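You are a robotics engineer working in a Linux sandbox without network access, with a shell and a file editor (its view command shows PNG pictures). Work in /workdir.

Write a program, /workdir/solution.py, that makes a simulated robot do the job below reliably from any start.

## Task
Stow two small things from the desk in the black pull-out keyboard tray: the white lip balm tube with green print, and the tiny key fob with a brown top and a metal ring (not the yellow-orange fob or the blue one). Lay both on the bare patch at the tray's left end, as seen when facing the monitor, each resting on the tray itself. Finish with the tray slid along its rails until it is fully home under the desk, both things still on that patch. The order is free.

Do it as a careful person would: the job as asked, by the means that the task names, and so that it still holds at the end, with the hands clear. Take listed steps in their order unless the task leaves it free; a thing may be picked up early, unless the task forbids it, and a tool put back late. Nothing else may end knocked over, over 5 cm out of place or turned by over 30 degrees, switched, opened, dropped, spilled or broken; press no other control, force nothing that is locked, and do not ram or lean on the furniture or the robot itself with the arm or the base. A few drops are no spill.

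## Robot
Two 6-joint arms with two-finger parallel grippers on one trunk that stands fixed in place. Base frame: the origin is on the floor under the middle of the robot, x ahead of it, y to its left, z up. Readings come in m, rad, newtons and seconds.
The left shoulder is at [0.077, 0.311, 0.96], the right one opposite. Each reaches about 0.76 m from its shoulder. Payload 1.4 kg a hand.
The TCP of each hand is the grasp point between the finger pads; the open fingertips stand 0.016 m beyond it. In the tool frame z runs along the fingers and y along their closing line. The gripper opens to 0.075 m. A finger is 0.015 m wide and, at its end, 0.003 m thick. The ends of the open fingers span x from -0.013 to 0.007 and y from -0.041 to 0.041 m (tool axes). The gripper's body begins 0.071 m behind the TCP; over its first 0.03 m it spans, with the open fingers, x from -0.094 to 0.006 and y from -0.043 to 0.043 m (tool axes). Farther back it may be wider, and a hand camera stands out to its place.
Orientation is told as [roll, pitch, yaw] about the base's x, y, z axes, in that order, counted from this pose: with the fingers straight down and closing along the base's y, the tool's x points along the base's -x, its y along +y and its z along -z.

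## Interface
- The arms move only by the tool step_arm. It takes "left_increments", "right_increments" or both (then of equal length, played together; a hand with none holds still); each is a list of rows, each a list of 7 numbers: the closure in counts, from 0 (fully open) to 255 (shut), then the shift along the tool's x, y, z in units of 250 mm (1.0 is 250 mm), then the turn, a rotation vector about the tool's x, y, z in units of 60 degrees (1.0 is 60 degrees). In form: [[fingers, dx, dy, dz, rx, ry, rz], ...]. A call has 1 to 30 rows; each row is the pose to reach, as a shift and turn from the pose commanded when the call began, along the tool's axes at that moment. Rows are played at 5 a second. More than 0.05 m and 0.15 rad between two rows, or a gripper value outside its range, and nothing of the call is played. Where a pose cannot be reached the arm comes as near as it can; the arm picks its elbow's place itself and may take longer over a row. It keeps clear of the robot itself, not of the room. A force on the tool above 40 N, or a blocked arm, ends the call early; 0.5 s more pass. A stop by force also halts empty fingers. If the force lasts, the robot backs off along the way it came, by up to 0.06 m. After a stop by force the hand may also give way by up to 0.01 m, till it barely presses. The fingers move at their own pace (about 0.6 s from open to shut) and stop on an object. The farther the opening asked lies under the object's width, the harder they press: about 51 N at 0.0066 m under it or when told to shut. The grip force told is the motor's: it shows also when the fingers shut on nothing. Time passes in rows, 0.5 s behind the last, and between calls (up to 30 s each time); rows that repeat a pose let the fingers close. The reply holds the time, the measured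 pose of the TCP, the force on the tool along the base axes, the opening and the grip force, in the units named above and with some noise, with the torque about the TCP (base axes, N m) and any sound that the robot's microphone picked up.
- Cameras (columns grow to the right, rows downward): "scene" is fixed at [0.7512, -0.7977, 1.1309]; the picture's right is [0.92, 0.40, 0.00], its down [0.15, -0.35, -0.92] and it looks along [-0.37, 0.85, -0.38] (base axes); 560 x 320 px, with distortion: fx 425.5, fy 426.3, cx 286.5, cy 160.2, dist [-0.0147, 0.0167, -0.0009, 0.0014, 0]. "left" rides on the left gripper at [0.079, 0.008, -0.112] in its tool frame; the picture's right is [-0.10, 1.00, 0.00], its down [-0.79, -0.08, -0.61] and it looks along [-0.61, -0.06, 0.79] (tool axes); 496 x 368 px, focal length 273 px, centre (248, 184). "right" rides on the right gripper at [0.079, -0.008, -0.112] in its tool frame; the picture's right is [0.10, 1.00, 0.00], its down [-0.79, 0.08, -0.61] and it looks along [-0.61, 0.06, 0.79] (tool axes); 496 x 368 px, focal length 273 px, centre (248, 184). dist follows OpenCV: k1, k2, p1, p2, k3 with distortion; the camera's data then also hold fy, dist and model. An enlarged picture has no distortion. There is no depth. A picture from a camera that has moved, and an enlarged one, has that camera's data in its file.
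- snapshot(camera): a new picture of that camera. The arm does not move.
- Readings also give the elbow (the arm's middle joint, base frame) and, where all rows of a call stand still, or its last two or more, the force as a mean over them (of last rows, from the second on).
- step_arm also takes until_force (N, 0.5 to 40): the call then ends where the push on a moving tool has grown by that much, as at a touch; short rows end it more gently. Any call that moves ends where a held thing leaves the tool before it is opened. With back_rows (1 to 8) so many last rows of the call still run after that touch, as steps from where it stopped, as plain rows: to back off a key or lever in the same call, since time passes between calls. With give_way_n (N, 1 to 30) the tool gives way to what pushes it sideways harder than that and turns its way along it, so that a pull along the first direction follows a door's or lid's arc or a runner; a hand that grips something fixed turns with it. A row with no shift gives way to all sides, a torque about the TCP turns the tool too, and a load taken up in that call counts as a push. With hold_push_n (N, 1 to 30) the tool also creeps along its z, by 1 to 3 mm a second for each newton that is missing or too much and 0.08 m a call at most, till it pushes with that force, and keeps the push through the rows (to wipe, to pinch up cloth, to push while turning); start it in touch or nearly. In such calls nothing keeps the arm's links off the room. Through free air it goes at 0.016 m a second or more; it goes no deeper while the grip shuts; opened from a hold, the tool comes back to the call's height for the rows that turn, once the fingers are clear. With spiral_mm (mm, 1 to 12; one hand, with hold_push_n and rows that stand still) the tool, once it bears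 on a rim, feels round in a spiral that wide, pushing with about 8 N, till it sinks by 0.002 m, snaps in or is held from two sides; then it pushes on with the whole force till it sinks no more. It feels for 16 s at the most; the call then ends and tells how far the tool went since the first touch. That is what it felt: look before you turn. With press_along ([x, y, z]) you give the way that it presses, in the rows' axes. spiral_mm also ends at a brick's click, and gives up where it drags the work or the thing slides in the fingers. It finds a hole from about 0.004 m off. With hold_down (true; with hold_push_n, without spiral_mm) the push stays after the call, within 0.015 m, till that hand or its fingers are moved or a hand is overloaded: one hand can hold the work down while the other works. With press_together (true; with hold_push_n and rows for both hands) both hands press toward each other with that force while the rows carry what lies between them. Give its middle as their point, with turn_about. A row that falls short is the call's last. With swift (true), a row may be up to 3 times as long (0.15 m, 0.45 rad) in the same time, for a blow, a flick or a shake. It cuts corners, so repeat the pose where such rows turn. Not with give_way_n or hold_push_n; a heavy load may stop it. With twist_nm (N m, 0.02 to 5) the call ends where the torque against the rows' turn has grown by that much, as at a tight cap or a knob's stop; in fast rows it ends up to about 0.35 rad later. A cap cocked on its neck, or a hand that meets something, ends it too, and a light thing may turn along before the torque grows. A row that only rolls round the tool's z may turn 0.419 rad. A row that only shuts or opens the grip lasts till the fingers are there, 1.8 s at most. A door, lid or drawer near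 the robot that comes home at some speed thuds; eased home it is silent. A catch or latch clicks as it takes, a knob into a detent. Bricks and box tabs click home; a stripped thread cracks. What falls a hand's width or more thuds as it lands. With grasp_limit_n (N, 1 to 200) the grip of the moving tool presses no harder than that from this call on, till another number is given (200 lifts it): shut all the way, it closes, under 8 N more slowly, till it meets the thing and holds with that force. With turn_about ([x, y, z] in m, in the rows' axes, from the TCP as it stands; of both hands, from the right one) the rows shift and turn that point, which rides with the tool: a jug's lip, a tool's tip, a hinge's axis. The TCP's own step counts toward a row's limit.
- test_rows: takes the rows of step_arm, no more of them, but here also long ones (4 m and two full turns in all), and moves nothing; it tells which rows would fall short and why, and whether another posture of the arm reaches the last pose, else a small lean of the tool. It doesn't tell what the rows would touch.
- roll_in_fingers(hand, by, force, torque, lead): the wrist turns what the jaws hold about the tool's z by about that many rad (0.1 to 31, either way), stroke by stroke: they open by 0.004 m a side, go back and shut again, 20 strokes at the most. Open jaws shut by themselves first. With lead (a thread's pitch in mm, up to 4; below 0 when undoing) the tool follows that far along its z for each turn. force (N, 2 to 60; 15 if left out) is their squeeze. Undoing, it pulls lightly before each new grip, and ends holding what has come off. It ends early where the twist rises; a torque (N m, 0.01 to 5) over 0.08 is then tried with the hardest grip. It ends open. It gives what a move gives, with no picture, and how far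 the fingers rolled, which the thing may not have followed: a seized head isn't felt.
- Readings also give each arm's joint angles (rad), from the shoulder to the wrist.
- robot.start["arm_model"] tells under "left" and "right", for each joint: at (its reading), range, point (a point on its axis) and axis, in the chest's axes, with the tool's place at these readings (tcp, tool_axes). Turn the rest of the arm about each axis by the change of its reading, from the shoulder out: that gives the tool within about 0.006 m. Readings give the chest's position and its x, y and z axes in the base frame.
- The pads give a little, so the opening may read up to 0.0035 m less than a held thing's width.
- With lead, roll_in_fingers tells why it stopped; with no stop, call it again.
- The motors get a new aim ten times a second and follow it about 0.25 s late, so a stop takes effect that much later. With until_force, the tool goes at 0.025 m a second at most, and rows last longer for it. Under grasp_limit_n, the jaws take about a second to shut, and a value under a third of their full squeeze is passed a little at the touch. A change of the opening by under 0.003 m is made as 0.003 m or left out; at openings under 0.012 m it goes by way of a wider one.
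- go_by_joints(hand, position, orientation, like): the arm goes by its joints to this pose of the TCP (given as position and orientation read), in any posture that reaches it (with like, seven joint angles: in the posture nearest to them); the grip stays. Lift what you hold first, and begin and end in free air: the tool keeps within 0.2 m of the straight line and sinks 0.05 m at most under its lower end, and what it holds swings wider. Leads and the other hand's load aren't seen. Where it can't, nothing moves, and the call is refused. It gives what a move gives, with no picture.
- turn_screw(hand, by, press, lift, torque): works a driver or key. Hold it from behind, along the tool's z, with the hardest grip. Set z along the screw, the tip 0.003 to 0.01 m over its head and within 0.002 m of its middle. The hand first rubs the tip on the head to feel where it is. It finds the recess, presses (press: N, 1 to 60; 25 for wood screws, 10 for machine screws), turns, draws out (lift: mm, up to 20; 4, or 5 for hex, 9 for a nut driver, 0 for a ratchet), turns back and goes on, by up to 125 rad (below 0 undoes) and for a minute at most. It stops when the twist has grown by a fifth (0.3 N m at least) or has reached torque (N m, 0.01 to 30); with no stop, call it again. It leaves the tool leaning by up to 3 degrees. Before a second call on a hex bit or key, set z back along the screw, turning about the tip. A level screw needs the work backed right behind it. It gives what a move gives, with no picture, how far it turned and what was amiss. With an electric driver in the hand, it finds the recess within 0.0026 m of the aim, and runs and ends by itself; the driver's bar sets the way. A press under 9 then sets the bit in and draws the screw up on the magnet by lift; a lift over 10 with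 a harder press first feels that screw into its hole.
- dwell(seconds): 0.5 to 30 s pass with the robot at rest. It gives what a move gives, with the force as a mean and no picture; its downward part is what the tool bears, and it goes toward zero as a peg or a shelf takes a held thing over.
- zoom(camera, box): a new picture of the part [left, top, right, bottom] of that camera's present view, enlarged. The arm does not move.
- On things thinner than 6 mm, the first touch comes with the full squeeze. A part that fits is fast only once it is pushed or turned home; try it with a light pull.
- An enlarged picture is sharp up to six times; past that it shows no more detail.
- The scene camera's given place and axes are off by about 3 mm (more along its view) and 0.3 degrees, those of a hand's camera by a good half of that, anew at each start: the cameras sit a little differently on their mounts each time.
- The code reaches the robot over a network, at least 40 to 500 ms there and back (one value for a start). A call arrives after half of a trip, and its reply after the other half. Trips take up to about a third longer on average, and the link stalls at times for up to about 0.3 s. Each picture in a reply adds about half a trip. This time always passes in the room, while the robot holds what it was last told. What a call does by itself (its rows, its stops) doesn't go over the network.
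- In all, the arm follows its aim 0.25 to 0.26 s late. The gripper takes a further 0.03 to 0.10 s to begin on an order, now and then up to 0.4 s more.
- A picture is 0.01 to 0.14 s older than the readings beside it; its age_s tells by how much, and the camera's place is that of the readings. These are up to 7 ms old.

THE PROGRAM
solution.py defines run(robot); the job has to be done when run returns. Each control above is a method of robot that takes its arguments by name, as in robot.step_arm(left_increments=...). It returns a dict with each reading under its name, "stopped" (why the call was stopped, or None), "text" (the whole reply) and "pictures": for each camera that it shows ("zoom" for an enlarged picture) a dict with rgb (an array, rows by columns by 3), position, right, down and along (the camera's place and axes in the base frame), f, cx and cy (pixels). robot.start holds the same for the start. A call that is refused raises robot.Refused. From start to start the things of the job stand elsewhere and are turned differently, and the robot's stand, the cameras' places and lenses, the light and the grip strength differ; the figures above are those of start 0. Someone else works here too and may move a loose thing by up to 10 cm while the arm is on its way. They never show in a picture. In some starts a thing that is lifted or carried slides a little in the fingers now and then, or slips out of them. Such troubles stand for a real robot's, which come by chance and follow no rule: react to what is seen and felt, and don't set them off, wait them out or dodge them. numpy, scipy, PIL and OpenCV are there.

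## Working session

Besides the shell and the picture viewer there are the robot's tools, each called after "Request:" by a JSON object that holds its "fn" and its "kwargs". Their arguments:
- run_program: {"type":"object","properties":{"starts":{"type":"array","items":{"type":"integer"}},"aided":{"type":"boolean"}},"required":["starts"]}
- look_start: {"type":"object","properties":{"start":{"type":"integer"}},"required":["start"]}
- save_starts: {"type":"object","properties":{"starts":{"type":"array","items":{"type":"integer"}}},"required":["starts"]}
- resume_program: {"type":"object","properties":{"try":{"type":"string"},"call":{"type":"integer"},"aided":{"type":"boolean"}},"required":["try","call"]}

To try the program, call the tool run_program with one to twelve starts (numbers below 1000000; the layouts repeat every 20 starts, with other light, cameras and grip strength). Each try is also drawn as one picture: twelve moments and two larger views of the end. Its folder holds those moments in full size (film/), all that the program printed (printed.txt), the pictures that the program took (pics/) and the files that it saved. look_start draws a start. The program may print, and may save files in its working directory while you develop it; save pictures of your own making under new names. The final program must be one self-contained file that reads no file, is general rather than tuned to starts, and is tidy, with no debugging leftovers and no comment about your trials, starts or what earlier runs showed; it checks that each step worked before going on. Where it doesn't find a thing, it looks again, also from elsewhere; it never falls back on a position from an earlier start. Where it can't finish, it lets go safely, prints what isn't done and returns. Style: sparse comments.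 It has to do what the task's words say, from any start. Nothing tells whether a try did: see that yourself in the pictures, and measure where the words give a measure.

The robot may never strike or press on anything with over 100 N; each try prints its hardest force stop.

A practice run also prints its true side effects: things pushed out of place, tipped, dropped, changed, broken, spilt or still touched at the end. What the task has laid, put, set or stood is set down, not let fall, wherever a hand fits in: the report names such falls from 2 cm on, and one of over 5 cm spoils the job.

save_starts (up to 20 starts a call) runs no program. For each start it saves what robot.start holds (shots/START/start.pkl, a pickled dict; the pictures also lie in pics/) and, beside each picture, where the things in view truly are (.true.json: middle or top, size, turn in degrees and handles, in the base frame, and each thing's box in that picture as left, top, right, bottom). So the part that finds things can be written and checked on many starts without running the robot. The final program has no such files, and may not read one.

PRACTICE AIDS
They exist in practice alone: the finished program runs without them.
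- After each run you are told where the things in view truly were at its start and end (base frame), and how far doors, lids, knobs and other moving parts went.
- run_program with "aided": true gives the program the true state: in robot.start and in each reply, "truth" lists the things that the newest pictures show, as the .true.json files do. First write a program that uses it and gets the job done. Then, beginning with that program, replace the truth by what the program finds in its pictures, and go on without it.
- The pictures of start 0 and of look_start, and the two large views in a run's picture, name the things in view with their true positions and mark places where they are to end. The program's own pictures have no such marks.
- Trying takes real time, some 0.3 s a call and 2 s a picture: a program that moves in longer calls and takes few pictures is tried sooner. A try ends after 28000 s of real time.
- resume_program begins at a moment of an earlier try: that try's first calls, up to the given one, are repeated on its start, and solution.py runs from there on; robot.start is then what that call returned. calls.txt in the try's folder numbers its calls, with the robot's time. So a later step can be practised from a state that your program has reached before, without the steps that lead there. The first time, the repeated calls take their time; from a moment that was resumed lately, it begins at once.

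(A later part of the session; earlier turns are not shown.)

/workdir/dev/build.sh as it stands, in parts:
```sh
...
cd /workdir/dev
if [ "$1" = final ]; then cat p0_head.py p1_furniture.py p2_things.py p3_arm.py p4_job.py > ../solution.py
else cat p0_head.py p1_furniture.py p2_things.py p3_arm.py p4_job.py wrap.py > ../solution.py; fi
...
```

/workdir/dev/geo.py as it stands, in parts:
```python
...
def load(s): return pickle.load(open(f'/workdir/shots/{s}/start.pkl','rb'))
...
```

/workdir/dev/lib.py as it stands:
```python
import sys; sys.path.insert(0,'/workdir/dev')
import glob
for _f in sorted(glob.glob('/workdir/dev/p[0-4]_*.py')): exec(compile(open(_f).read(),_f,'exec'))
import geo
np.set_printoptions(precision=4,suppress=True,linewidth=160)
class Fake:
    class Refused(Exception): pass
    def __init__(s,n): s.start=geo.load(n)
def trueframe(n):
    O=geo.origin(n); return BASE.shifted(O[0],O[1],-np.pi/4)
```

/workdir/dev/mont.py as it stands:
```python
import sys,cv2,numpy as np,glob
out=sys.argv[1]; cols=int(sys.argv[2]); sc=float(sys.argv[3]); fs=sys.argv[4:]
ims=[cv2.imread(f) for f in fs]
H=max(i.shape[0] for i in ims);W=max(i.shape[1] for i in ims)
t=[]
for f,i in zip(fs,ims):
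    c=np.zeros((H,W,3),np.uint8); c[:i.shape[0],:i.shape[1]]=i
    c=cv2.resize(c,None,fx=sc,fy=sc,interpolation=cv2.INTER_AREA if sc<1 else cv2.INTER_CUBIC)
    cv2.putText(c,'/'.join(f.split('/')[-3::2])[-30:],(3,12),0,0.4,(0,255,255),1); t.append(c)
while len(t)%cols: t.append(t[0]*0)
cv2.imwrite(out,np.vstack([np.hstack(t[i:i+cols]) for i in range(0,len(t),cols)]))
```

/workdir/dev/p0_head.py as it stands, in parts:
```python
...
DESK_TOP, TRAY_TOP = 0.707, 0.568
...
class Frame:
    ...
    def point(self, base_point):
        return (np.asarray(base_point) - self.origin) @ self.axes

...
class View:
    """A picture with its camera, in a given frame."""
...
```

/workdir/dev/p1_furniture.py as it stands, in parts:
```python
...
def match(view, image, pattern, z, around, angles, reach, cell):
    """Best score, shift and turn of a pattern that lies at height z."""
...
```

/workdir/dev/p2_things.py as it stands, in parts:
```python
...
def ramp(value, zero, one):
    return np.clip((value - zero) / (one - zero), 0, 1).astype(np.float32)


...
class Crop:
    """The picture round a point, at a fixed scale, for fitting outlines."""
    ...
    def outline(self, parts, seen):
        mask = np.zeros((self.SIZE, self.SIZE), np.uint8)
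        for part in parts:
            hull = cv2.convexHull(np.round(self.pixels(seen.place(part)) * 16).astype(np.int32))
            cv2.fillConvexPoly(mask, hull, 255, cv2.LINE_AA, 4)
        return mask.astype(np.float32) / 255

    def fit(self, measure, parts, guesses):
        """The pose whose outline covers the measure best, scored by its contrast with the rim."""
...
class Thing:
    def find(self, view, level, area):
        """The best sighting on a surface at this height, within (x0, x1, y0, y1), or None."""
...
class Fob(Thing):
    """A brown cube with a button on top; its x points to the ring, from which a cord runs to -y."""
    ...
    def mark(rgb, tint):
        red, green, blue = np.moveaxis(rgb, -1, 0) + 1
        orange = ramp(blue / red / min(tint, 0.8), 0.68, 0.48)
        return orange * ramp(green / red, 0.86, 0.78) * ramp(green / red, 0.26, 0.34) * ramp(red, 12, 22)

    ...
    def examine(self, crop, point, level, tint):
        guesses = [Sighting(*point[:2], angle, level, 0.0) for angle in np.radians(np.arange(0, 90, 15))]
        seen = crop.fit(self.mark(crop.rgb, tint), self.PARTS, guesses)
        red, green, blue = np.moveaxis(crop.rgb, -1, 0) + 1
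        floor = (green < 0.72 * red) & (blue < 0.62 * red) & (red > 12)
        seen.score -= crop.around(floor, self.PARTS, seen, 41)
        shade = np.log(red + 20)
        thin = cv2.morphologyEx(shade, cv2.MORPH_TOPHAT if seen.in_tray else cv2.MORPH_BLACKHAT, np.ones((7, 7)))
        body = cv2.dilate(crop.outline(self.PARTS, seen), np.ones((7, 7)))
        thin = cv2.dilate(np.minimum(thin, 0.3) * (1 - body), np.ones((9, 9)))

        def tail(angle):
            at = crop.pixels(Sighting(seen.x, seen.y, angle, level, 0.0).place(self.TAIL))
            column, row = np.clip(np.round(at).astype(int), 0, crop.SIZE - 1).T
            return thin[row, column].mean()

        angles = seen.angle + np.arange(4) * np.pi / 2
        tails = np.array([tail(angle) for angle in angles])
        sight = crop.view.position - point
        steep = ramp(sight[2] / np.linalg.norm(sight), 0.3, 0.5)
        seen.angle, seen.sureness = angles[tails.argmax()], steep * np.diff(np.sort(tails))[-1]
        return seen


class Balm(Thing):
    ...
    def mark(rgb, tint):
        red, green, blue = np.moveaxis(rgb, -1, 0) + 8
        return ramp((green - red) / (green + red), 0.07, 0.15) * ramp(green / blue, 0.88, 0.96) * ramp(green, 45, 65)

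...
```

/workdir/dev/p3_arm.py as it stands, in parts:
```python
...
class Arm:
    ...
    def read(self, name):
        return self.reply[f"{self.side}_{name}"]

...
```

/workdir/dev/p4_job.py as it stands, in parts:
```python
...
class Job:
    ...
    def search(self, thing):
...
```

```bash
cd /workdir; cut -c1-235 runs/011_start8/trace.txt | grep -v "^  push" | sed -n 20,75p
```

```text
[25 t33.1] straddle(key fob, S(-0.2421 0.1083 112 lv0.7070 sc0.85 su0.02)) -> S(-0.2440 0.1039 113 lv0.7104 sc0.81 su0.02) |fob [-0.2489  0.1142  0.72  ] yaw 110 tilt 3 |balm [-0.1729  0.1447  0.715 ] yaw 93 tilt 90
[26 t36.3] set_opening(0.0) -> True @[-0.2443  0.1065  0.7182](112,20,-0) d[0. 1. 0.] F[ 3.  0. -1.] w0.0143 |fob [-0.2496  0.1135  0.72  ] yaw 112 tilt 5 |balm [-0.1729  0.1447  0.715 ] yaw 93 tilt 90
[26 t36.3] pick(key fob) -> (array([[-0.939 ,  0.    , -0.3438],
       [ 0.0007,  1.    , -0.0019],
        cpu1.3
[26 t36.3] plan_place(key fob) -> [ 0.0119 -0.041   0.576 ](0,32,-0)
[29 t47.0] travel([-0.015  0.108  0.772](0,32,-0), (-0.39, -0.02, 0.108, 0.3, 0.7669999999999999, 0.7969999999999999)) -> True @[-0.0143  0.1068  0.7755](-0,32,-0) d[-1.  1. -3.] F[-9. -1.  1.] w0.0143
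[32 t53.8] settle([ 0.0119 -0.041   0.61  ](0,32,-0), 0.003) -> True @[ 0.011  -0.0406  0.6084](0,32,-0) d[-2.  1. -5.] F[-11.   2.   6.] w0.0143
[32 t53.8] carry([ 0.0119 -0.041   0.576 ](0,32,-0)) -> True
[42 t63.4] touch_down(0.5559999999999999) -> 0.5824882177527714 @[ 0.0148 -0.0396  0.5913](0,33,0) d[-6. -0. -0.] F[ 9. -2. -4.] w0.0143 |fob [ 0.0014 -0.0216  0.582 ] yaw -1 tilt 13
[43 t65.5] set_opening(0.042) -> True @[ 0.013  -0.037   0.5909](0,32,-1) d[-4. -3.  0.] F[ 6. -1. -2.] w0.0425 |fob [ 0.0028 -0.0216  0.581 ] yaw -1 tilt 3
[44 t67.2] let_go() -> None |fob [ 0.0028 -0.0216  0.581 ] yaw -1 tilt 3
[45 t67.2] spot(key fob, view) -> S(0.0178 -0.0414 -1 lv0.5825 sc0.91 su0.10) |fob [ 0.0028 -0.0216  0.581 ] yaw -1 tilt 3
[45 t67.2] check(key fob) -> None |fob [ 0.0028 -0.0216  0.581 ] yaw -1 tilt 3
[45 t67.2] search(lip balm) -> S(-0.1547 0.1447 92 lv0.7070 sc0.98 su1.00)
[47 t76.4] travel([-0.1544  0.1344  0.8039](92,12,-0)) -> True @[-0.1542  0.1332  0.8046](91,12,0) d[-0.  1. -1.] F[-0. -1.  0.] w0.0425 cpu1.2
[48 t76.4] spot(lip balm, view) -> S(-0.1620 0.1453 92 lv0.7070 sc0.98 su1.00) |fob [ 0.0028 -0.0216  0.581 ] yaw -1 tilt 3 |balm [-0.1729  0.1447  0.715 ] yaw 93 tilt 90
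[49 t78.3] travel([-0.1619  0.1429  0.7587](92,12,0)) -> True @[-0.1584  0.1431  0.7643](92,12,1) d[-3. -0. -6.] F[-1. -1.  2.] w0.0425
[50 t78.3] spot(lip balm, view) -> S(-0.1643 0.1443 91 lv0.7070 sc0.98 su1.00) |fob [ 0.0028 -0.0216  0.581 ] yaw -1 tilt 3 |balm [-0.1729  0.1447  0.715 ] yaw 93 tilt 90
[50 t78.3] hover(lip balm, S(-0.1547 0.1447 92 lv0.7070 sc0.98 su1.00)) -> S(-0.1643 0.1443 91 lv0.7070 sc0.98 su1.00) cpu1.8
[52 t80.8] settle([-0.1643  0.1443  0.737 ](91,12,-0)) -> True @[-0.1645  0.1449  0.7376](91,12,-0) d[-2. -0. -5.] F[-1. -1.  2.] w0.0425
[63 t90.7] touch_down(0.695) -> 0.7110642928027958 @[-0.1647  0.1457  0.7184](91,12,0) d[-2. -1. -0.] F[ 2.  0. -1.] w0.0425 |fob [ 0.0028 -0.0216  0.581 ] yaw -1 tilt 3 |balm [-0.1729  0.1447  0.715 ] yaw 93 tilt 90
[64 t90.7] straddle(lip balm, S(-0.1643 0.1443 91 lv0.7070 sc0.98 su1.00)) -> S(-0.1672 0.1413 91 lv0.7111 sc0.97 su1.00) |fob [ 0.0028 -0.0216  0.581 ] yaw -1 tilt 3 |balm [-0.1729  0.1447  0.715 ] yaw 93 tilt 90
[65 t94.1] set_opening(0.0) -> True @[-0.167   0.1452  0.7178](91,12,-0) d[ 0. -1.  0.] F[-0. -1. -1.] w0.0154 |fob [ 0.0028 -0.0216  0.581 ] yaw -1 tilt 3 |balm [-0.1733  0.1447  0.715 ] yaw 90 tilt 90
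[65 t94.1] pick(lip balm) -> (array([[-0.9784,  0.    , -0.2065],
       [ 0.0004,  1.    , -0.002 ],
        cpu2.1
[65 t94.1] plan_place(lip balm) -> [-0.0258 -0.0356  0.576 ](90,12,12)
[67 t99.3] travel([-0.015  0.108  0.772](90,12,12), (-0.39, -0.02, 0.108, 0.3, 0.7669999999999999, 0.7969999999999999)) -> True @[-0.0157  0.1109  0.776 ](90,12,12) d[ 1. -3. -4.] F[-12.  -0.   1.] w0.0154
[70 t105.7] settle([-0.0258 -0.0356  0.61  ](90,12,12), 0.003) -> True @[-0.0256 -0.0348  0.6098](90,12,12) d[ 0. -1. -3.] F[ 2. -1. -0.] w0.0154
[70 t105.7] carry([-0.0258 -0.0356  0.576 ](90,12,12)) -> True
[82 t118.3] touch_down(0.5559999999999999) -> 0.5777165108677248 @[-0.0208 -0.0365  0.5866](90,12,13) d[-5.  1.  0.] F[ 5. -1. -2.] w0.0154 |fob [ 0.0028 -0.0216  0.581 ] yaw -1 tilt 3 |balm [-0.0315 -0.0257  0.5767] yaw 87 tilt 91
[83 t120.6] set_opening(0.042) -> True @[-0.0192 -0.0366  0.5894](91,12,14) d[-6.  1.  1.] F[ 6. -1. -2.] w0.042 |fob [ 0.0134 -0.0208  0.581 ] yaw -6 tilt 3 |balm [-0.0294 -0.025   0.576 ] yaw 87 tilt 90
[84 t122.3] let_go() -> None |fob [ 0.0134 -0.0208  0.581 ] yaw -6 tilt 3 |balm [-0.0294 -0.025   0.576 ] yaw 87 tilt 90
[85 t122.3] spot(key fob, view) -> S(0.0297 -0.0353 -5 lv0.5777 sc0.84 su0.22) |fob [ 0.0134 -0.0208  0.581 ] yaw -6 tilt 3 |balm [-0.0294 -0.025   0.576 ] yaw 87 tilt 90
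[85 t122.3] spot(lip balm, view) -> S(-0.0159 -0.0388 87 lv0.5777 sc0.99 su1.00) |fob [ 0.0134 -0.0208  0.581 ] yaw -6 tilt 3 |balm [-0.0294 -0.025   0.576 ] yaw 87 tilt 90
[85 t122.3] check(lip balm) -> None |fob [ 0.0134 -0.0208  0.581 ] yaw -6 tilt 3 |balm [-0.0294 -0.025   0.576 ] yaw 87 tilt 90
[85 t122.3] search(key fob) -> S(0.0297 -0.0353 -5 lv0.5777 sc0.84 su0.22)
[86 t129.1] travel([ 0.0004 -0.0326  0.6662](-5,36,-0)) -> True @[-0.0065 -0.0321  0.6558](-5,35,-0) d[ 7. -1. 10.] F[ 2. -1. -3.] w0.0422
[87 t129.1] spot(key fob, view) -> S(0.0400 -0.0386 -3 lv0.5777 sc0.93 su0.09) |fob [ 0.0134 -0.0208  0.581 ] yaw -6 tilt 3 |balm [-0.0294 -0.025   0.576 ] yaw 87 tilt 90
[88 t130.8] travel([ 0.0329 -0.0382  0.6274](-3,36,0)) -> True @[ 0.0349 -0.0383  0.6319](-4,37,-0) d[-2.  0. -4.] F[-9.  2.  5.] w0.0422
[89 t130.8] spot(key fob, view) -> S(0.0325 -0.0406 -2 lv0.5777 sc0.94 su0.10) |fob [ 0.0134 -0.0208  0.581 ] yaw -6 tilt 3 |balm [-0.0294 -0.025   0.576 ] yaw 87 tilt 90
[89 t130.8] hover(key fob, S(0.0297 -0.0353 -5 lv0.5777 sc0.84 su0.22)) -> S(0.0325 -0.0406 -2 lv0.5777 sc0.94 su0.10)
[91 t133.1] settle([ 0.0325 -0.0406  0.6077](-2,36,-0)) -> True @[ 0.0335 -0.0404  0.6085](-2,36,-0) d[-1. -1. -4.] F[-7.  1.  4.] w0.0422
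[100 t141.2] touch_down(0.5657165108677248) -> 0.5829785608823046 @[ 0.0363 -0.0413  0.592 ](-2,37,0) d[-4. -0.  0.] F[ 7. -2. -3.] w0.0422 |fob [ 0.0141 -0.0216  0.581 ] yaw -6 tilt 3 |balm [-0.0294 -0.025   0.576 ] yaw 87 tilt 90
[104 t144.3] settle([ 0.0255 -0.0415  0.6   ](-2,36,-0)) -> True @[ 0.0241 -0.0419  0.6006](-2,36,-0) d[ 8. -3.  9.] F[ 7. -1. -6.] w0.0422
[116 t155.1] touch_down(0.5657165108677248) -> 0.583506859295563 @[ 0.0369 -0.0445  0.5927](-2,38,0) d[-5. -1.  0.] F[ 8. -1. -4.] w0.0422 |fob [ 0.0205 -0.0223  0.581 ] yaw -8 tilt 3 |balm [-0.0294 -0.025   0.576 ] yaw 87 tilt 90
[121 t159.3] settle([ 0.031  -0.0419  0.6007](-2,36,-0)) -> True @[ 0.031  -0.043   0.6007](-2,36,-0) d[-4.  1. -6.] F[-4.  1.  4.] w0.0422
[127 t164.9] touch_down(0.5657165108677248) -> 0.5828288625151918 @[ 0.0304 -0.0424  0.5918](-2,36,0) d[-4.  1. -0.] F[ 8. -1. -3.] w0.0422 |fob [ 0.0205 -0.0223  0.581 ] yaw -8 tilt 3 |balm [-0.0294 -0.025   0.576 ] yaw 87 tilt 90
[128 t164.9] straddle(key fob, S(0.0325 -0.0406 -2 lv0.5777 sc0.94 su0.10)) -> None |fob [ 0.0205 -0.0223  0.581 ] yaw -8 tilt 3 |balm [-0.0294 -0.025   0.576 ] yaw 87 tilt 90
[128 t164.9] pick(key fob) -> None
[129 t167.1] let_go() -> None |fob [ 0.0205 -0.0223  0.581 ] yaw -8 tilt 3 |balm [-0.0294 -0.025   0.576 ] yaw 87 tilt 90
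[130 t173.4] travel([-0.04 -0.13  0.68](91,5,8)) -> True @[-0.0439 -0.1264  0.6699](90,5,7) d[ 4. -4. 10.] F[ 5. -2. -2.] w0.0422
[131 t173.4] spot(key fob, view) -> None |fob [ 0.0205 -0.0223  0.581 ] yaw -8 tilt 3 |balm [-0.0294 -0.025   0.576 ] yaw 87 tilt 90
[132 t175.6] travel([ 0.   -0.06  0.68](101,-0,12)) -> True @[-0.0026 -0.0617  0.6768](100,1,11) d[3. 2. 3.] F[-11.   2.   2.] w0.0422
[133 t175.6] spot(key fob, view) -> S(0.0362 -0.0366 -6 lv0.5777 sc0.68 su0.25) |fob [ 0.0205 -0.0223  0.581 ] yaw -8 tilt 3 |balm [-0.0294 -0.025   0.576 ] yaw 87 tilt 90
```

```bash
cd /workdir; ls runs/011_start8/pics/*.png | tr '\n' ' ' | sed 's/runs.011_start8.pics.//g'; python dev/mont.py v/a.png 4 0.6 $(ls runs/011_start8/pics/*_zoom.png | sed -n 9,20p); cat dev/showfob.py | head -30
```

```text
000_left.png 000_right.png 000_scene.png 004_left.png 006_left.png 010_left.png 012_zoom.png 015_zoom.png 030_zoom.png 055_zoom.png 059_zoom.png 061_zoom.png 078_zoom.png 104_zoom.png 107_zoom.png 109_zoom.png 122_zoom.png 140_zoom.png 152_zoom.png 156_left.png 158_left.png 162_zoom.png 164_zoom.png 178_zoom.png 182_left.png 184_left.png 186_left.png 190_zoom.png 192_zoom.png 213_zoom.png 217_left.png 219_left.png 222_zoom.png 224_zoom.png 236_zoom.png 252_zoom.png 256_left.png 258_left.png 261_zoom.png 263_zoom.png 276_zoom.png 279_left.png 283_zoom.png 285_zoom.png 303_zoom.png 307_left.png 310_zoom.png 313_zoom.png 327_zoom.png 331_left.png exec(open('/workdir/dev/lib.py').read())
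import pickle,glob,sys
def T(tr,name):
    for x in tr or []:
        if x['name']==name and 'centre' in x: return np.array(x['centre'])
tiles=[]
for a in sys.argv[1:]:
    run,i=a.split(':'); i=int(i); n=int(run.split('start')[1])%20; L=pickle.load(open(f'/workdir/runs/{run}/log.pkl','rb')); F=trueframe(n)
    last=[F.point(T(l[2].get('truth'),"brown key fob's button")) for l in L[:i+1] if T(l[2].get('truth'),"brown key fob's button") is not None][-1]
    v=View(list(L[i][2]['pictures'].values())[0],F); lv=DESK_TOP if last[2]>.65 else TRAY_TOP
    th=Fob(); s=th.find(v,lv,(last[0]-.08,last[0]+.08,last[1]-.08,last[1]+.08))
    crop=Crop(v,s.middle if s else last); m=th.mark(crop.rgb)
    a1=np.clip(crop.rgb,0,255).astype(np.uint8)[60:180,60:180]; a2=np.repeat((m*255).astype(np.uint8)[...,None],3,-1)
    if s:
        o=crop.outline(th.PARTS,s); a2[...,2]=(o*255).astype(np.uint8)
        print(a,round(float(s.score),2),'inside rgb pct',np.percentile(crop.rgb[o>.9],[10,50,90],axis=0).round().tolist(),'bg',np.median(crop.rgb[40:200,40:200].reshape(-1,3),0).round())
    tiles.append(cv2.resize(np.hstack([a1,a2[60:180,60:180]]),None,fx=1.5,fy=1.5))
while len(tiles)%4: tiles.append(tiles[0]*0)
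cv2.imwrite('/workdir/v/m.png',np.vstack([np.hstack(tiles[i:i+4]) for i in range(0,len(tiles),4)])[...,::-1])
```

View /workdir/v/a.png

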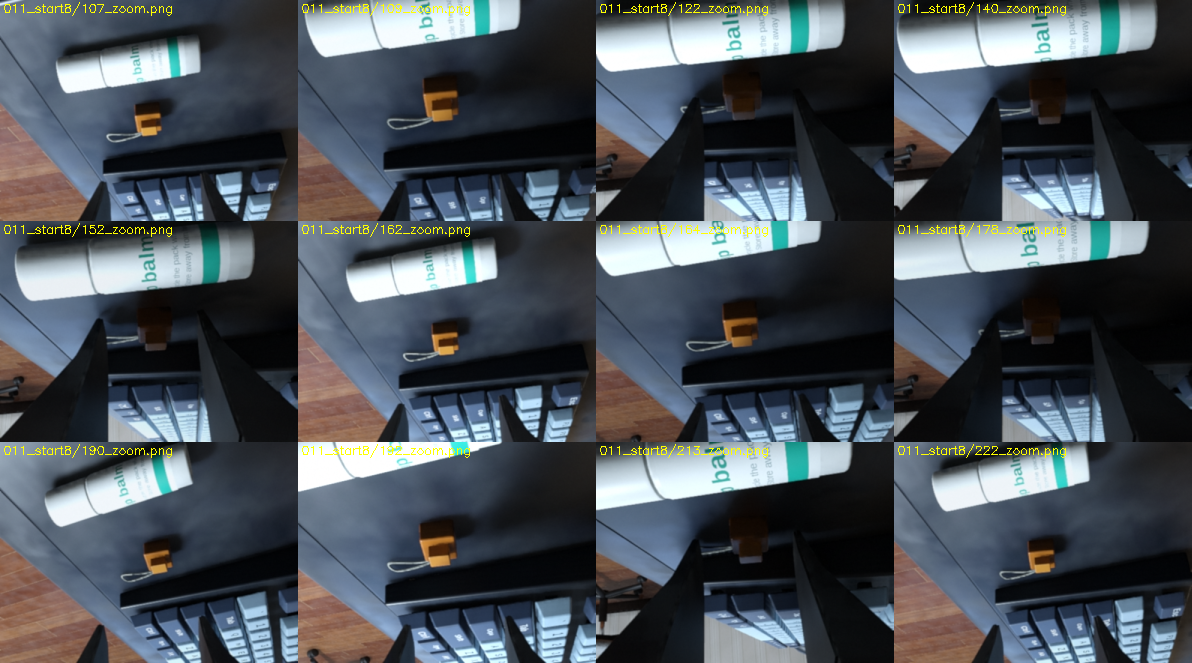

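```bash
cd /workdir; cat > dev/showfob.py <<'E'
exec(open('/workdir/dev/lib.py').read())
import pickle,glob,sys
def T(tr,name):
    for x in tr or []:
        if x['name']==name and 'centre' in x: return np.array(x['centre'])
tiles=[]
for a in sys.argv[1:]:
    run,i=a.split(':'); i=int(i); n=int(run.split('start')[1])%20; L=pickle.load(open(f'/workdir/runs/{run}/log.pkl','rb')); F=trueframe(n)
    last=[F.point(T(l[2].get('truth'),"brown key fob's button")) for l in L[:i+1] if T(l[2].get('truth'),"brown key fob's button") is not None][-1]
    v=View(list(L[i][2]['pictures'].values())[0],F); lv=DESK_TOP if last[2]>.65 else TRAY_TOP+.012
    th=Fob(); th.LEAST_SCORE=0; s=th.find(v,lv,(last[0]-.08,last[0]+.08,last[1]-.08,last[1]+.08))
    crop=Crop(v,s.middle if s else last+[.008,-.012,.01]); m=th.mark(crop.rgb,.8)
    a1=np.clip(255*(crop.rgb/255)**.6,0,255).astype(np.uint8)[70:170,70:170]; a2=np.repeat((m*255).astype(np.uint8)[...,None],3,-1)
    if s:
        o=crop.outline(th.PARTS,s); a2[...,2]=(o*255).astype(np.uint8)
        print(a,round(float(s.score),2),(s.xy-last[:2]).round(4),'inside rgb pct',np.percentile(crop.rgb[o>.9],[10,50,90],axis=0).round().tolist(),'bg',np.median(crop.rgb[40:200,40:200].reshape(-1,3),0).round())
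    else: print(a,'none', crop.rgb[105:140:5,120].round().tolist())
    tiles.append(cv2.resize(np.hstack([a1,a2[70:170,70:170]]),None,fx=1.5,fy=1.5))
while len(tiles)%4: tiles.append(tiles[0]*0)
cv2.imwrite('/workdir/v/m.png',np.vstack([np.hstack(tiles[i:i+4]) for i in range(0,len(tiles),4)])[...,::-1])
E
python - <<'E'
import pickle
L=pickle.load(open('/workdir/runs/011_start8/log.pkl','rb'))
print([i for i,l in enumerate(L) if l[0]=='zoom'])
E
python dev/showfob.py 011_start8:{89,101,117,128,151,183,219,241}
```

```text
[10, 12, 25, 45, 48, 50, 64, 85, 87, 89, 101, 117, 128, 136, 138, 151, 161, 163, 183, 191, 193, 204, 219, 227, 229, 241, 247, 249, 266, 273, 275, 289]
011_start8:89 0.92 [ 0.0163 -0.0194] inside rgb pct [[22.0, 12.0, 5.0], [69.0, 38.0, 14.0], [172.0, 118.0, 53.0]] bg [45. 55. 67.]
011_start8:101 0.67 [ 0.0172 -0.0204] inside rgb pct [[18.0, 9.0, 3.0], [30.0, 17.0, 6.0], [53.0, 45.0, 45.0]] bg [28. 34. 41.]
011_start8:117 0.62 [ 0.0182 -0.02  ] inside rgb pct [[17.0, 8.0, 3.0], [25.0, 14.0, 5.0], [45.0, 34.0, 32.0]] bg [30. 39. 48.]
011_start8:128 0.53 [ 0.0211 -0.0187] inside rgb pct [[15.0, 7.0, 2.0], [26.0, 14.0, 4.0], [55.0, 47.0, 43.0]] bg [31. 41. 50.]
011_start8:151 0.57 [ 0.0203 -0.0211] inside rgb pct [[16.0, 7.0, 2.0], [23.0, 13.0, 3.0], [37.0, 33.0, 33.0]] bg [22. 26. 33.]
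011_start8:183 0.58 [ 0.0216 -0.0216] inside rgb pct [[16.0, 8.0, 2.0], [26.0, 14.0, 4.0], [45.0, 44.0, 55.0]] bg [23. 27. 33.]
011_start8:219 0.61 [ 0.0209 -0.0218] inside rgb pct [[15.0, 7.0, 2.0], [21.0, 11.0, 4.0], [33.0, 21.0, 18.0]] bg [24. 29. 36.]
011_start8:241 0.34 [ 0.0472 -0.0245] inside rgb pct [[3.0, 2.0, 2.0], [25.0, 12.0, 3.0], [33.0, 26.0, 24.0]] bg [12. 14. 19.]
```

View /workdir/v/m.png

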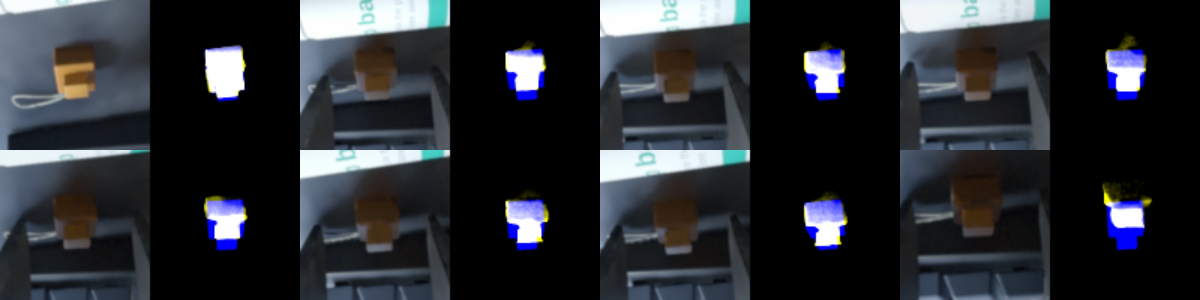

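```bash
cd /workdir; cat dev/evalfind.py; cd dev; python - <<'E'
def sub(f, pairs):
    p=open(f).read()
    for a,b in pairs:
        assert p.count(a)==1,(f,a,p.count(a))
        p=p.replace(a,b)
    open(f,'w').write(p)
sub('p2_things.py',[('''        seen = crop.fit(self.mark(crop.rgb, tint), self.PARTS, guesses)
        red, green, blue = np.moveaxis(crop.rgb, -1, 0) + 1
''','''        red, green, blue = np.moveaxis(crop.rgb, -1, 0) + 1
        brown = self.mark(crop.rgb, tint)
        if guesses[0].in_tray:  # in the hand's shadow it is dim and its top looks grey, but warmer than the tray
            warm = ramp(blue / red / np.median((blue / red)[red > 3]), 0.82, 0.62)
            brown = np.maximum(brown, warm * ramp(green / red, 1.0, 0.9) * ramp(red, 6, 12))
        seen = crop.fit(brown, self.PARTS, guesses)
''')])
E
cd ..; python dev/showfob.py 011_start8:{89,101,117,128,151,183,219,241} | cut -c1-50
```

```text
exec(open('/workdir/dev/lib.py').read())
import pickle,glob,sys
from multiprocessing import Pool
def T(tr,name):
    for x in tr or []:
        if x['name']==name and 'centre' in x: return x
def one(run):
    n=int(run.split('start')[1])%20; L=pickle.load(open(run+'/log.pkl','rb')); F=trueframe(n); out=[]; last={}
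    for i,(nm,kw,r,fr) in enumerate(L):
        for k in ("brown key fob's button",'lip balm','brown key fob'):
            if T(r.get('truth'),k) is not None: last[k]=T(r['truth'],k)
        if nm not in('snapshot','zoom'): continue
        pic=list(r['pictures'].values())[0]; v=View(pic,F)
        for th,k in((Fob(),"brown key fob's button"),(Balm(),'lip balm')):
            if k not in last: continue
            p=F.point(last[k]['centre'])
            for lv,area in((DESK_TOP,DESK_AREA),(TRAY_TOP,TRAY_AREA)):
                cands=[]; ex=th.examine
                def spy(*a): cands.append(ex(*a)); return cands[-1]
                th.examine=spy; th.find(v,lv,area); del th.examine
                for s in cands:
                    da=round(np.degrees(wrap(s.angle-np.radians(last['brown key fob']['yaw']-45)))) if th.name=='key fob' and 'brown key fob' in last else 0
                    if s.score>0.35: out.append((run[-11:],i,th.name,lv,round(float(s.score),2),da,round(float(s.sureness),3),int(1000*np.linalg.norm(s.middle-p)),s.xy.round(3)))
    return out
if __name__=='__main__':
    runs=[r for a in sys.argv[1:] for r in glob.glob(a) if glob.glob(r+'/log.pkl')]
    res=sum(Pool(2).map(one,runs),[])
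    for nm in('key fob','lip balm'):
        for lv in(DESK_TOP,TRAY_TOP):
            t=[x for x in res if x[2]==nm and x[3]==lv and x[7]<76]; f=[x for x in res if x[2]==nm and x[3]==lv and x[7]>=76]
            if t: print(nm,lv,'true',len(t),'score pct',np.percentile([x[4] for x in t],[0,5,20,50]),'sure',np.percentile([x[6] for x in t if abs(x[5])<35],[0,5,20,50]))
            for x in [x for x in t if abs(x[5])>20][:12]: print('   dir',x)
            for x in sorted(t,key=lambda x:x[4])[:4]: print('   low',x)
            for x in sorted(f,key=lambda x:-x[4])[:4]: print('   false',x)
011_start8:89 0.98 [ 0.0153 -0.0194] inside rgb pc
011_start8:101 0.9 [ 0.0101 -0.0192] inside rgb pc
011_start8:117 0.88 [ 0.0072 -0.0188] inside rgb p
011_start8:128 0.81 [ 0.0082 -0.0167] inside rgb p
011_start8:151 0.84 [ 0.0108 -0.0197] inside rgb p
011_start8:183 0.85 [ 0.0083 -0.0181] inside rgb p
011_start8:219 0.82 [ 0.0088 -0.0195] inside rgb p
011_start8:241 0.85 [ 0.024  -0.0208] inside rgb p
```

View /workdir/v/m.png

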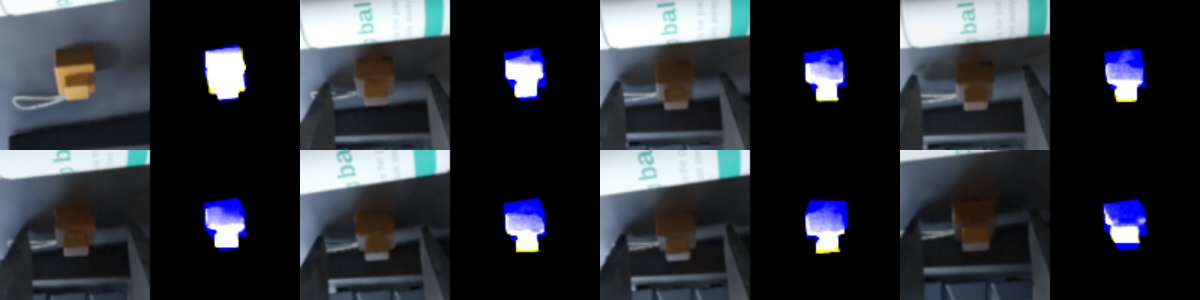

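```bash
cd /workdir; python - <<'E'
p=open('/workdir/dev/p2_things.py').read()
a=p.index("        red, green, blue = np.moveaxis(crop.rgb, -1, 0) + 1\n        brown =")
b=p.index("        floor = (green")
p=p[:a]+"        seen = crop.fit(self.mark(crop.rgb, tint), self.PARTS, guesses)\n        red, green, blue = np.moveaxis(crop.rgb, -1, 0) + 1\n"+p[b:]
open('/workdir/dev/p2_things.py','w').write(p)
E
for s in 31 36 6 7 9 10; do echo == $s; grep -B3 "check(lip" runs/011_start$s/trace.txt | grep spot | cut -c1-90;  grep -B2 undisturbed runs/011_start$s/trace.txt | cut -c1-150; done; for s in 31 9 10; do echo == $s; grep "feel_tray\|touch_down(0.555" runs/011_start$s/trace.txt | tail -2 | cut -c1-130;  grep -B22 "push(.*False" runs/011_start$s/trace.txt | grep "push " | cut -c1-130 | awk 'NR%2==0' ; done
```

```text
== 31
[91 t126.7] spot(key fob, view) -> S(0.0223 -0.0475 157 lv0.5714 sc0.93 su0.26) |fob [ 0.0
[91 t126.7] spot(lip balm, view) -> S(-0.0250 -0.0306 90 lv0.5714 sc0.98 su1.00) |fob [ 0.
   aside key fob S(0.0547 -0.0794 148 lv0.5680 sc0.87 su0.14)
   aside lip balm S(-0.0113 -0.0343 91 lv0.5680 sc0.84 su1.00)
[114 t162.5] undisturbed() -> False |fob [ 0.028 -0.069  0.581] yaw 150 tilt 3 |balm [-0.0323 -0.0255  0.576 ] yaw 87 tilt 90
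--
   aside key fob S(0.0444 -0.0398 166 lv0.5680 sc0.96 su0.21)
   aside lip balm S(-0.0112 -0.0337 92 lv0.5680 sc0.84 su1.00)
[197 t267.2] undisturbed() -> True |fob [ 0.0196 -0.0322  0.581 ] yaw 167 tilt 3 |balm [-0.0323 -0.0255  0.576 ] yaw 87 tilt 90
== 36
[96 t124.8] spot(key fob, view) -> S(0.0213 -0.0401 -38 lv0.5882 sc0.96 su0.22) |fob [-0.0
[96 t124.8] spot(lip balm, view) -> S(-0.0212 -0.0406 86 lv0.5882 sc0.95 su1.00) |fob [-0.
[165 t216.7] spot(key fob, view) -> S(0.0218 -0.0354 -34 lv0.5851 sc0.97 su0.22) |fob [-0.
[165 t216.7] spot(lip balm, view) -> S(-0.0199 -0.0311 85 lv0.5851 sc0.97 su1.00) |fob [-0
   aside key fob None
   aside lip balm S(0.0293 -0.0511 86 lv0.5680 sc0.84 su1.00)
[122 t162.8] undisturbed() -> False |fob [-0.0016 -0.0177  0.581 ] yaw -48 tilt 3 |balm [-0.0419 -0.0178  0.576 ] yaw 84 tilt 90
--
   aside key fob None
   aside lip balm S(0.0303 -0.0441 85 lv0.5680 sc0.82 su1.00)
[191 t250.1] undisturbed() -> False |fob [-0.0023 -0.017   0.581 ] yaw -46 tilt 3 |balm [-0.0412 -0.0114  0.576 ] yaw 84 tilt 90
--
   aside key fob None
   aside lip balm S(0.0298 -0.0433 84 lv0.5680 sc0.83 su1.00)
[224 t302.6] undisturbed() -> False |fob [-0.0023 -0.017   0.581 ] yaw -46 tilt 3 |balm [-0.0412 -0.0114  0.576 ] yaw 84 tilt 90
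--
   aside key fob None
   aside lip balm S(0.0302 -0.0437 86 lv0.5680 sc0.81 su1.00)
[257 t355.2] undisturbed() -> False |fob [-0.0023 -0.017   0.581 ] yaw -46 tilt 3 |balm [-0.0412 -0.0114  0.576 ] yaw 84 tilt 90
== 6
[89 t116.4] spot(key fob, view) -> S(0.0122 -0.0501 -4 lv0.5717 sc0.94 su0.23) |fob [ 0.01
[89 t116.4] spot(lip balm, view) -> S(-0.0288 -0.0340 89 lv0.5717 sc0.99 su1.00) |fob [ 0.
   aside key fob S(0.0159 -0.0472 -16 lv0.5680 sc0.91 su0.15)
   aside lip balm S(-0.0235 -0.0314 89 lv0.5680 sc0.86 su1.00)
[116 t155.6] undisturbed() -> True |fob [ 0.0137 -0.0371  0.581 ] yaw -1 tilt 3
== 7
[95 t120.2] spot(key fob, view) -> S(0.0135 -0.0435 156 lv0.5698 sc0.87 su0.27) |fob [ 0.0
[95 t120.2] spot(lip balm, view) -> S(-0.0213 -0.0382 88 lv0.5698 sc0.95 su1.00) |fob [ 0.
   aside key fob S(0.0119 -0.0431 162 lv0.5680 sc0.81 su0.21)
   aside lip balm S(-0.0214 -0.0392 90 lv0.5680 sc0.85 su1.00)
[124 t158.7] undisturbed() -> True |fob [ 0.0164 -0.0411  0.581 ] yaw 160 tilt 3 |balm [-0.0204 -0.0408  0.576 ] yaw 90 tilt 90
== 9
[95 t122.9] spot(key fob, view) -> S(0.0162 -0.0451 158 lv0.5684 sc0.92 su0.26) |fob [ 0.0
[95 t122.9] spot(lip balm, view) -> S(-0.0265 -0.0412 90 lv0.5684 sc0.96 su1.00) |fob [ 0.
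   aside key fob S(0.0159 -0.0487 157 lv0.5680 sc0.88 su0.20)
   aside lip balm S(-0.0265 -0.0459 91 lv0.5680 sc0.85 su1.00)
[125 t164.1] undisturbed() -> True |fob [ 0.02   -0.0412  0.581 ] yaw 158 tilt 3 |balm [-0.0237 -0.0425  0.576 ] yaw 92 tilt 90
== 10
[109 t130.3] spot(key fob, view) -> S(0.0096 -0.0431 -1 lv0.5694 sc0.84 su0.22) |fob [ 0.0
[109 t130.3] spot(lip balm, view) -> S(-0.0286 -0.0318 90 lv0.5694 sc0.96 su1.00) |fob [ 0
   aside key fob S(0.0003 -0.0374 -3 lv0.5680 sc0.80 su0.09)
   aside lip balm S(-0.0360 -0.0279 92 lv0.5680 sc0.81 su1.00)
[134 t170.9] undisturbed() -> True |fob [ 0.0251 -0.0565  0.573 ] yaw 0 tilt 3
== 31
[192 t261.0] touch_down(0.5559999999999999) -> 0.576019512351731 @[ 0.0254 -0.0968  0.5852](90,46,-0) d[-1. -1. -0.] F[ 1.  1. -2.
[193 t262.2] feel_tray() -> 0.569019512351731
  push [201] @[ 0.0584 -0.1291  0.5696](90,52,-0) d[2. 3. 1.] F[-0. -0. -1.] tray 0.2399
  push [203] @[ 0.0574 -0.1231  0.5665](89,50,-1) d[ 3. 11.  7.] F[-1. -4. -0.] tray 0.2399
  push [205] @[ 0.0569 -0.1219  0.5671](88,48,-1) d[ 4. 24. 16.] F[ 0. -6. -2.] tray 0.2399
  push [207] @[ 0.0564 -0.1209  0.5664](86,46,-2) d[ 4. 37. 23.] F[ 0. -8.  2.] tray 0.2399
  push [209] @[ 0.0553 -0.1199  0.5643](85,43,-3) d[ 5. 50. 30.] F[  1. -10.   3.] tray 0.2398
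  push [211] @[ 0.0546 -0.1187  0.5622](84,41,-3) d[ 6. 63. 39.] F[  1. -12.   5.] tray 0.2397
  push [213] @[ 0.0535 -0.1179  0.5607](84,39,-3) d[ 7. 76. 45.] F[  1. -16.   7.] tray 0.2396
  push [215] @[ 0.0536 -0.1173  0.5606](83,36,-4) d[ 7. 89. 50.] F[  1. -21.  13.] tray 0.2394
  push [217] @[ 0.0531 -0.112   0.5603](82,34,-4) d[ 7. 98. 54.] F[  1. -22.  16.] tray 0.2342
  push [219] @[ 0.0529 -0.1034  0.5603](82,34,-4) d[  8. 104.  56.] F[  1. -23.  18.] tray 0.2256
  push [221] @[ 0.0533 -0.042   0.5567](81,43,-7) d[ 7. 82. 57.] F[ -1. -21.  18.] tray 0.1652
== 9
[121 t158.6] touch_down(0.5559999999999999) -> 0.5516558835583923 @[ 0.025  -0.0969  0.5609](90,46,-0) d[ 0. -1.  0.] F[-1. -1. -3
[122 t160.0] feel_tray() -> 0.5446558835583923
  push [127] @[ 0.0599 -0.1409  0.544 ](90,52,-0) d[ 0.  2. -1.] F[ 0. -2. -1.] tray 0.24
  push [129] @[ 0.0577 -0.1399  0.5424](88,50,-1) d[ 2. 15. 11.] F[ 1. -4. -3.] tray 0.24
  push [131] @[ 0.0572 -0.1399  0.5437](87,47,-2) d[ 3. 29. 18.] F[ 1. -6. -1.] tray 0.2399
  push [133] @[ 0.056  -0.1398  0.5424](86,45,-2) d[ 4. 43. 23.] F[  1. -11.   5.] tray 0.2398
  push [135] @[ 0.0546 -0.1395  0.5402](85,43,-3) d[ 5. 57. 32.] F[  1. -14.   6.] tray 0.2395
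  push [137] @[ 0.0541 -0.1358  0.539 ](85,40,-3) d[ 6. 67. 38.] F[  0. -16.   5.] tray 0.2361
  push [139] @[ 0.054  -0.122   0.5389](85,40,-3) d[ 6. 67. 40.] F[  1. -15.   6.] tray 0.2221
  push [141] @[ 0.0546 -0.0797  0.5377](85,43,-4) d[ 5. 65. 42.] F[ -0. -15.  10.] tray 0.1809
  push [143] @[ 0.0551 -0.0309  0.5344](84,51,-5) d[ 5. 56. 45.] F[ -1. -17.  13.] tray 0.1336
  push [145] @[0.0561 0.0178 0.5322](84,59,-6) d[ 4. 47. 48.] F[ -1. -15.   8.] tray 0.0873
== 10
[129 t164.2] touch_down(0.5559999999999999) -> 0.5766705402008908 @[ 0.0257 -0.0959  0.5859](90,46,-0) d[-1. -2. -0.] F[-0. -1. -4
[130 t165.4] feel_tray() -> 0.5696705402008908 cpu1.5
  push [136] @[ 0.1358 -0.1424  0.569 ](89,60,-1) d[3. 2. 2.] F[ 0. -1. -1.] tray 0.24
  push [138] @[ 0.1342 -0.1304  0.5692](89,60,-1) d[5. 4. 3.] F[-1. -1. -2.] tray 0.24
  push [140] @[ 0.1349 -0.1277  0.5669](86,58,-4) d[ 4. 15. 10.] F[ 0. -6. -2.] tray 0.2399
  push [142] @[ 0.1341 -0.1264  0.5671](83,55,-5) d[ 5. 28. 20.] F[ 1. -9.  0.] tray 0.2399
  push [144] @[ 0.1337 -0.1251  0.5669](81,53,-6) d[ 5. 41. 25.] F[  1. -14.   4.] tray 0.2398
  push [146] @[ 0.1325 -0.124   0.5634](79,50,-6) d[ 6. 54. 34.] F[  1. -17.   4.] tray 0.2397
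  push [148] @[ 0.1316 -0.1223  0.5616](78,48,-6) d[ 7. 66. 42.] F[  0. -19.   6.] tray 0.2392
  push [150] @[ 0.1313 -0.117   0.5602](77,46,-6) d[ 8. 74. 49.] F[  1. -20.   6.] tray 0.2348
  push [152] @[ 0.131  -0.1062  0.5602](77,46,-7) d[ 8. 78. 50.] F[  0. -21.   9.] tray 0.2239
  push [154] @[ 0.1305 -0.0585  0.5581](75,51,-10) d[ 8. 70. 52.] F[ -0. -20.  13.] tray 0.1764
  push [156] @[ 0.1296 -0.0093  0.5565](73,58,-14) d[ 9. 61. 53.] F[ -1. -20.  12.] tray 0.1288
```

```bash
cd /workdir; cat > dev/pushstat.py <<'E'
import re,sys,glob,numpy as np
def arr(s): return np.array([float(v) for v in s.split()])
for pat in sys.argv[1:]:
  for d in sorted(glob.glob(pat)):
    try: T=open(d+'/trace.txt').read().split('\n')
    except Exception: continue
    rows=[]; seg=[]
    for l in T:
        m=re.match(r'  push \[\d+\] @\[(.*?)\]\((.*?)\) d\[(.*?)\] F\[(.*?)\] tray (.*)',l)
        if m and m.group(5)!='None': seg.append((arr(m.group(1)),arr(m.group(2).replace(',',' ')),arr(m.group(3)),arr(m.group(4)),float(m.group(5))))
        if 'feel_tray' in l: seg=[]
        m=re.search(r'push\(<.*>, (.*)\) -> (\w+)',l)
        if m:
            h=float(m.group(1)); S=[s for s in seg if s[3][1]<-5]; seg=[]
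            if not S: continue
            mv=[s for s in S if s[4]<S[0][4]-.002] or S
            pick=[S[0],mv[0],mv[len(mv)//3],mv[2*len(mv)//3],mv[-1]]
            print(d[5:].ljust(12),m.group(2)[0],f'x{S[0][0][0]:.2f} h{h*1000:.0f}',' | '.join(f"{s[4]*1000:3.0f}: z{(s[0][2]-h)*1000:+3.0f} p{s[1][1]:.0f} d{s[2][1]:3.0f},{s[2][2]:2.0f} F{-s[3][1]:2.0f},{s[3][2]:2.0f}" for s in pick))
E
python dev/pushstat.py 'runs/009*' 'runs/01*'
```

```text
009_start1   F x0.02 h562 240: z -2 p43 d 30,18 F 6,-1 | 240: z -2 p43 d 30,18 F 6,-1 | 240: z -1 p40 d 42,26 F 7,-6 | 240: z -2 p36 d 62,39 F 9,-3 | 240: z -1 p34 d 76,47 F10,-2
009_start1   F x0.02 h562 240: z -2 p41 d 38,24 F 6,-2 | 240: z -2 p41 d 38,24 F 6,-2 | 240: z -2 p39 d 51,32 F10,-1 | 240: z -2 p36 d 65,40 F11, 0 | 240: z -1 p33 d 78,48 F12,-2
009_start1   F x0.02 h562 239: z -2 p42 d 34,21 F 7,-0 | 239: z -2 p42 d 34,21 F 7,-0 | 239: z -1 p39 d 48,29 F 8,-2 | 239: z -1 p35 d 67,41 F 9,-4 | 239: z -0 p33 d 81,49 F11,-3
009_start1   F x0.02 h562 239: z -2 p41 d 39,24 F 7,-1 | 239: z -2 p41 d 39,24 F 7,-1 | 239: z -1 p38 d 52,32 F 8,-3 | 239: z -1 p36 d 65,40 F 9,-3 | 239: z -1 p33 d 78,48 F11,-2
009_start11  F x0.04 h567 240: z -2 p42 d 35,22 F 7,-2 | 240: z -2 p42 d 35,22 F 7,-2 | 240: z -2 p39 d 48,29 F 6,-3 | 240: z -2 p36 d 67,43 F 8,-5 | 240: z -1 p33 d 81,50 F 9,-7
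009_start11  F x0.04 h567 240: z -2 p43 d 28,18 F 6,-1 | 240: z -2 p43 d 28,18 F 6,-1 | 240: z -2 p39 d 48,30 F 8,-2 | 240: z -1 p36 d 67,41 F 9,-3 | 240: z -1 p33 d 81,50 F12,-2
009_start11  F x0.04 h567 239: z -2 p42 d 34,22 F 7,-2 | 239: z -2 p42 d 34,22 F 7,-2 | 239: z -2 p39 d 48,30 F 7,-1 | 239: z -1 p36 d 67,42 F 9,-2 | 239: z -1 p33 d 81,50 F11,-2
009_start11  F x0.04 h567 239: z -3 p43 d 28,18 F 6,-1 | 239: z -3 p43 d 28,18 F 6,-1 | 239: z -2 p39 d 48,30 F 6,-2 | 239: z -2 p36 d 67,42 F 9,-2 | 239: z -1 p33 d 81,50 F11,-5
009_start19  T x0.16 h564 240: z -1 p44 d 24,14 F 6,-3 | 237: z +0 p37 d 59,35 F10,-5 | 143: z +2 p52 d 49,35 F13, 6 |   8: z -2 p84 d 17,15 F11, 7 |  -0: z -2 p86 d 32,21 F25,12
009_start2   T x0.20 h564 240: z -2 p43 d 26,16 F 8,-2 | 235: z +0 p38 d 59,36 F12,-5 | 104: z +1 p63 d 30,25 F11, 6 |  10: z -2 p85 d 19,16 F12, 8 |  -0: z -1 p85 d 36,23 F26,13
009_start5   T x0.06 h557 240: z -1 p47 d 13, 5 F 6, 2 | 238: z +2 p38 d 58,32 F12, 2 | 145: z +3 p50 d 50,33 F14,10 |  18: z -4 p79 d 21,20 F16,10 |  -0: z -4 p82 d 26,21 F24,14
010_start12  T x0.20 h572 240: z -1 p55 d  7, 1 F 6, 4 | 234: z -4 p44 d 62,34 F20, 8 | 139: z -6 p55 d 55,39 F19,13 |  16: z -6 p77 d 33,32 F18,10 |  -0: z -6 p81 d 38,32 F27,17
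010_start17  F x0.06 h567 240: z +2 p64 d 11, 1 F11, 5 | 236: z +4 p61 d 32,11 F21,11 | 138: z +6 p70 d 27, 7 F21,16 |  20: z +8 p85 d 16,-5 F21,13 |  -0: z +9 p87 d 16,-7 F25,16
010_start17  T x0.06 h563  -0: z -1 p83 d  3, 3 F 7, 5 |  -0: z -1 p83 d  3, 3 F 7, 5 |  -0: z -1 p83 d 10, 7 F14,10 |  -0: z -1 p83 d 17,11 F21,14 |  -0: z -1 p83 d 21,13 F25,16
010_start20  T x0.06 h563 240: z +1 p64 d 12, 2 F10, 3 | 237: z +2 p62 d 22, 9 F12, 4 | 137: z +3 p69 d 22,11 F13,11 |  15: z +3 p84 d 13, 3 F13, 9 |  -0: z +3 p85 d 21, 5 F25,16
010_start21  F x0.04 h564 240: z -2 p54 d 13, 7 F 6,-0 | 238: z-12 p39 d 90,58 F21,11 | 234: z-12 p39 d 93,59 F22,11 | 227: z-12 p39 d 93,60 F20,14 | 227: z-12 p39 d 93,60 F20,14
010_start21  T x0.04 h568 227: z +2 p57 d  8,-4 F11,14 | 221: z +4 p54 d 35,12 F21,16 | 108: z +5 p68 d 23, 8 F20,17 |  22: z +5 p82 d 13,-2 F23,14 |   1: z +6 p83 d 10,-4 F22,13
010_start36  T x0.02 h560 240: z +2 p52 d  8,-3 F 8, 7 | 236: z +4 p47 d 38,13 F19,17 | 154: z +3 p56 d 29,14 F18,17 |  22: z +1 p78 d 16,10 F18,12 |  -0: z +1 p82 d 17, 7 F26,15
011_start10  F x0.13 h570 240: z -3 p58 d 15,10 F 6,-2 | 235: z -9 p46 d 74,49 F20, 6 | 224: z -9 p46 d 78,50 F21, 9 | 176: z-12 p51 d 70,52 F20,13 | 129: z-13 p58 d 61,53 F20,12
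011_start10  T x0.14 h574 128: z +2 p72 d  8,-5 F11,13 | 121: z +3 p73 d 20, 1 F19,10 |  64: z +4 p77 d 23, 8 F20,13 |   9: z +5 p84 d 18, 4 F20,12 |  -0: z +5 p85 d 19, 3 F23,15
011_start31  F x0.06 h569 240: z -2 p48 d 24,16 F 6,-2 | 237: z -9 p35 d 94,52 F21,14 | 230: z -9 p34 d101,55 F23,17 | 196: z -9 p37 d 93,56 F21,21 | 165: z-12 p43 d 82,57 F21,18
011_start31  T x0.06 h573 162: z +0 p63 d  7,-4 F12,14 | 160: z +1 p64 d 24, 4 F21,19 | 112: z +2 p65 d 30,16 F21,18 |  13: z +2 p84 d 20,10 F22,13 |   0: z +2 p84 d 19,10 F21,13
011_start36  F x0.02 h561 240: z -1 p48 d 23,14 F 7,-1 | 233: z -8 p34 d 90,51 F18, 9 | 227: z -8 p34 d 91,52 F18,10 | 198: z -8 p36 d 89,53 F16,13 | 173: z-12 p41 d 83,55 F18,12
011_start36  F x0.02 h565 172: z +1 p60 d  4,-6 F 8,11 | 168: z +2 p60 d 19,-0 F17,18 |  26: z +3 p72 d 51,19 F17,10 |  14: z +3 p71 d 92,29 F18,11 |  12: z +3 p70 d122,37 F19,13
011_start6   T x0.07 h556 240: z -2 p58 d 14, 7 F 7,-0 | 237: z -2 p55 d 32,21 F10, 1 | 138: z -4 p63 d 32,26 F 9, 6 |  18: z -7 p78 d 26,31 F12, 6 |  -0: z -7 p79 d 28,32 F20,13
011_start7   T x0.02 h551 240: z +1 p52 d  6,-1 F 6, 4 | 236: z +2 p49 d 23, 9 F11, 6 | 119: z -0 p62 d 23,16 F13,11 |  18: z -2 p78 d 17,16 F13, 8 |  -0: z -3 p80 d 19,18 F22,13
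011_start9   F x0.06 h545 240: z -2 p49 d 22,14 F 6,-2 | 236: z -6 p40 d 67,38 F16, 5 | 204: z -6 p41 d 68,41 F16,10 | 134: z-10 p51 d 56,45 F17,13 |  87: z-12 p59 d 47,48 F15, 8
011_start9   T x0.07 h549  84: z +4 p76 d  5,-10 F15,13 |  67: z +4 p77 d  8,-4 F15,11 |  29: z +3 p82 d 10, 0 F16,11 |   9: z +3 p82 d 10, 2 F16, 9 |  -0: z +1 p82 d 17, 8 F32,22
```

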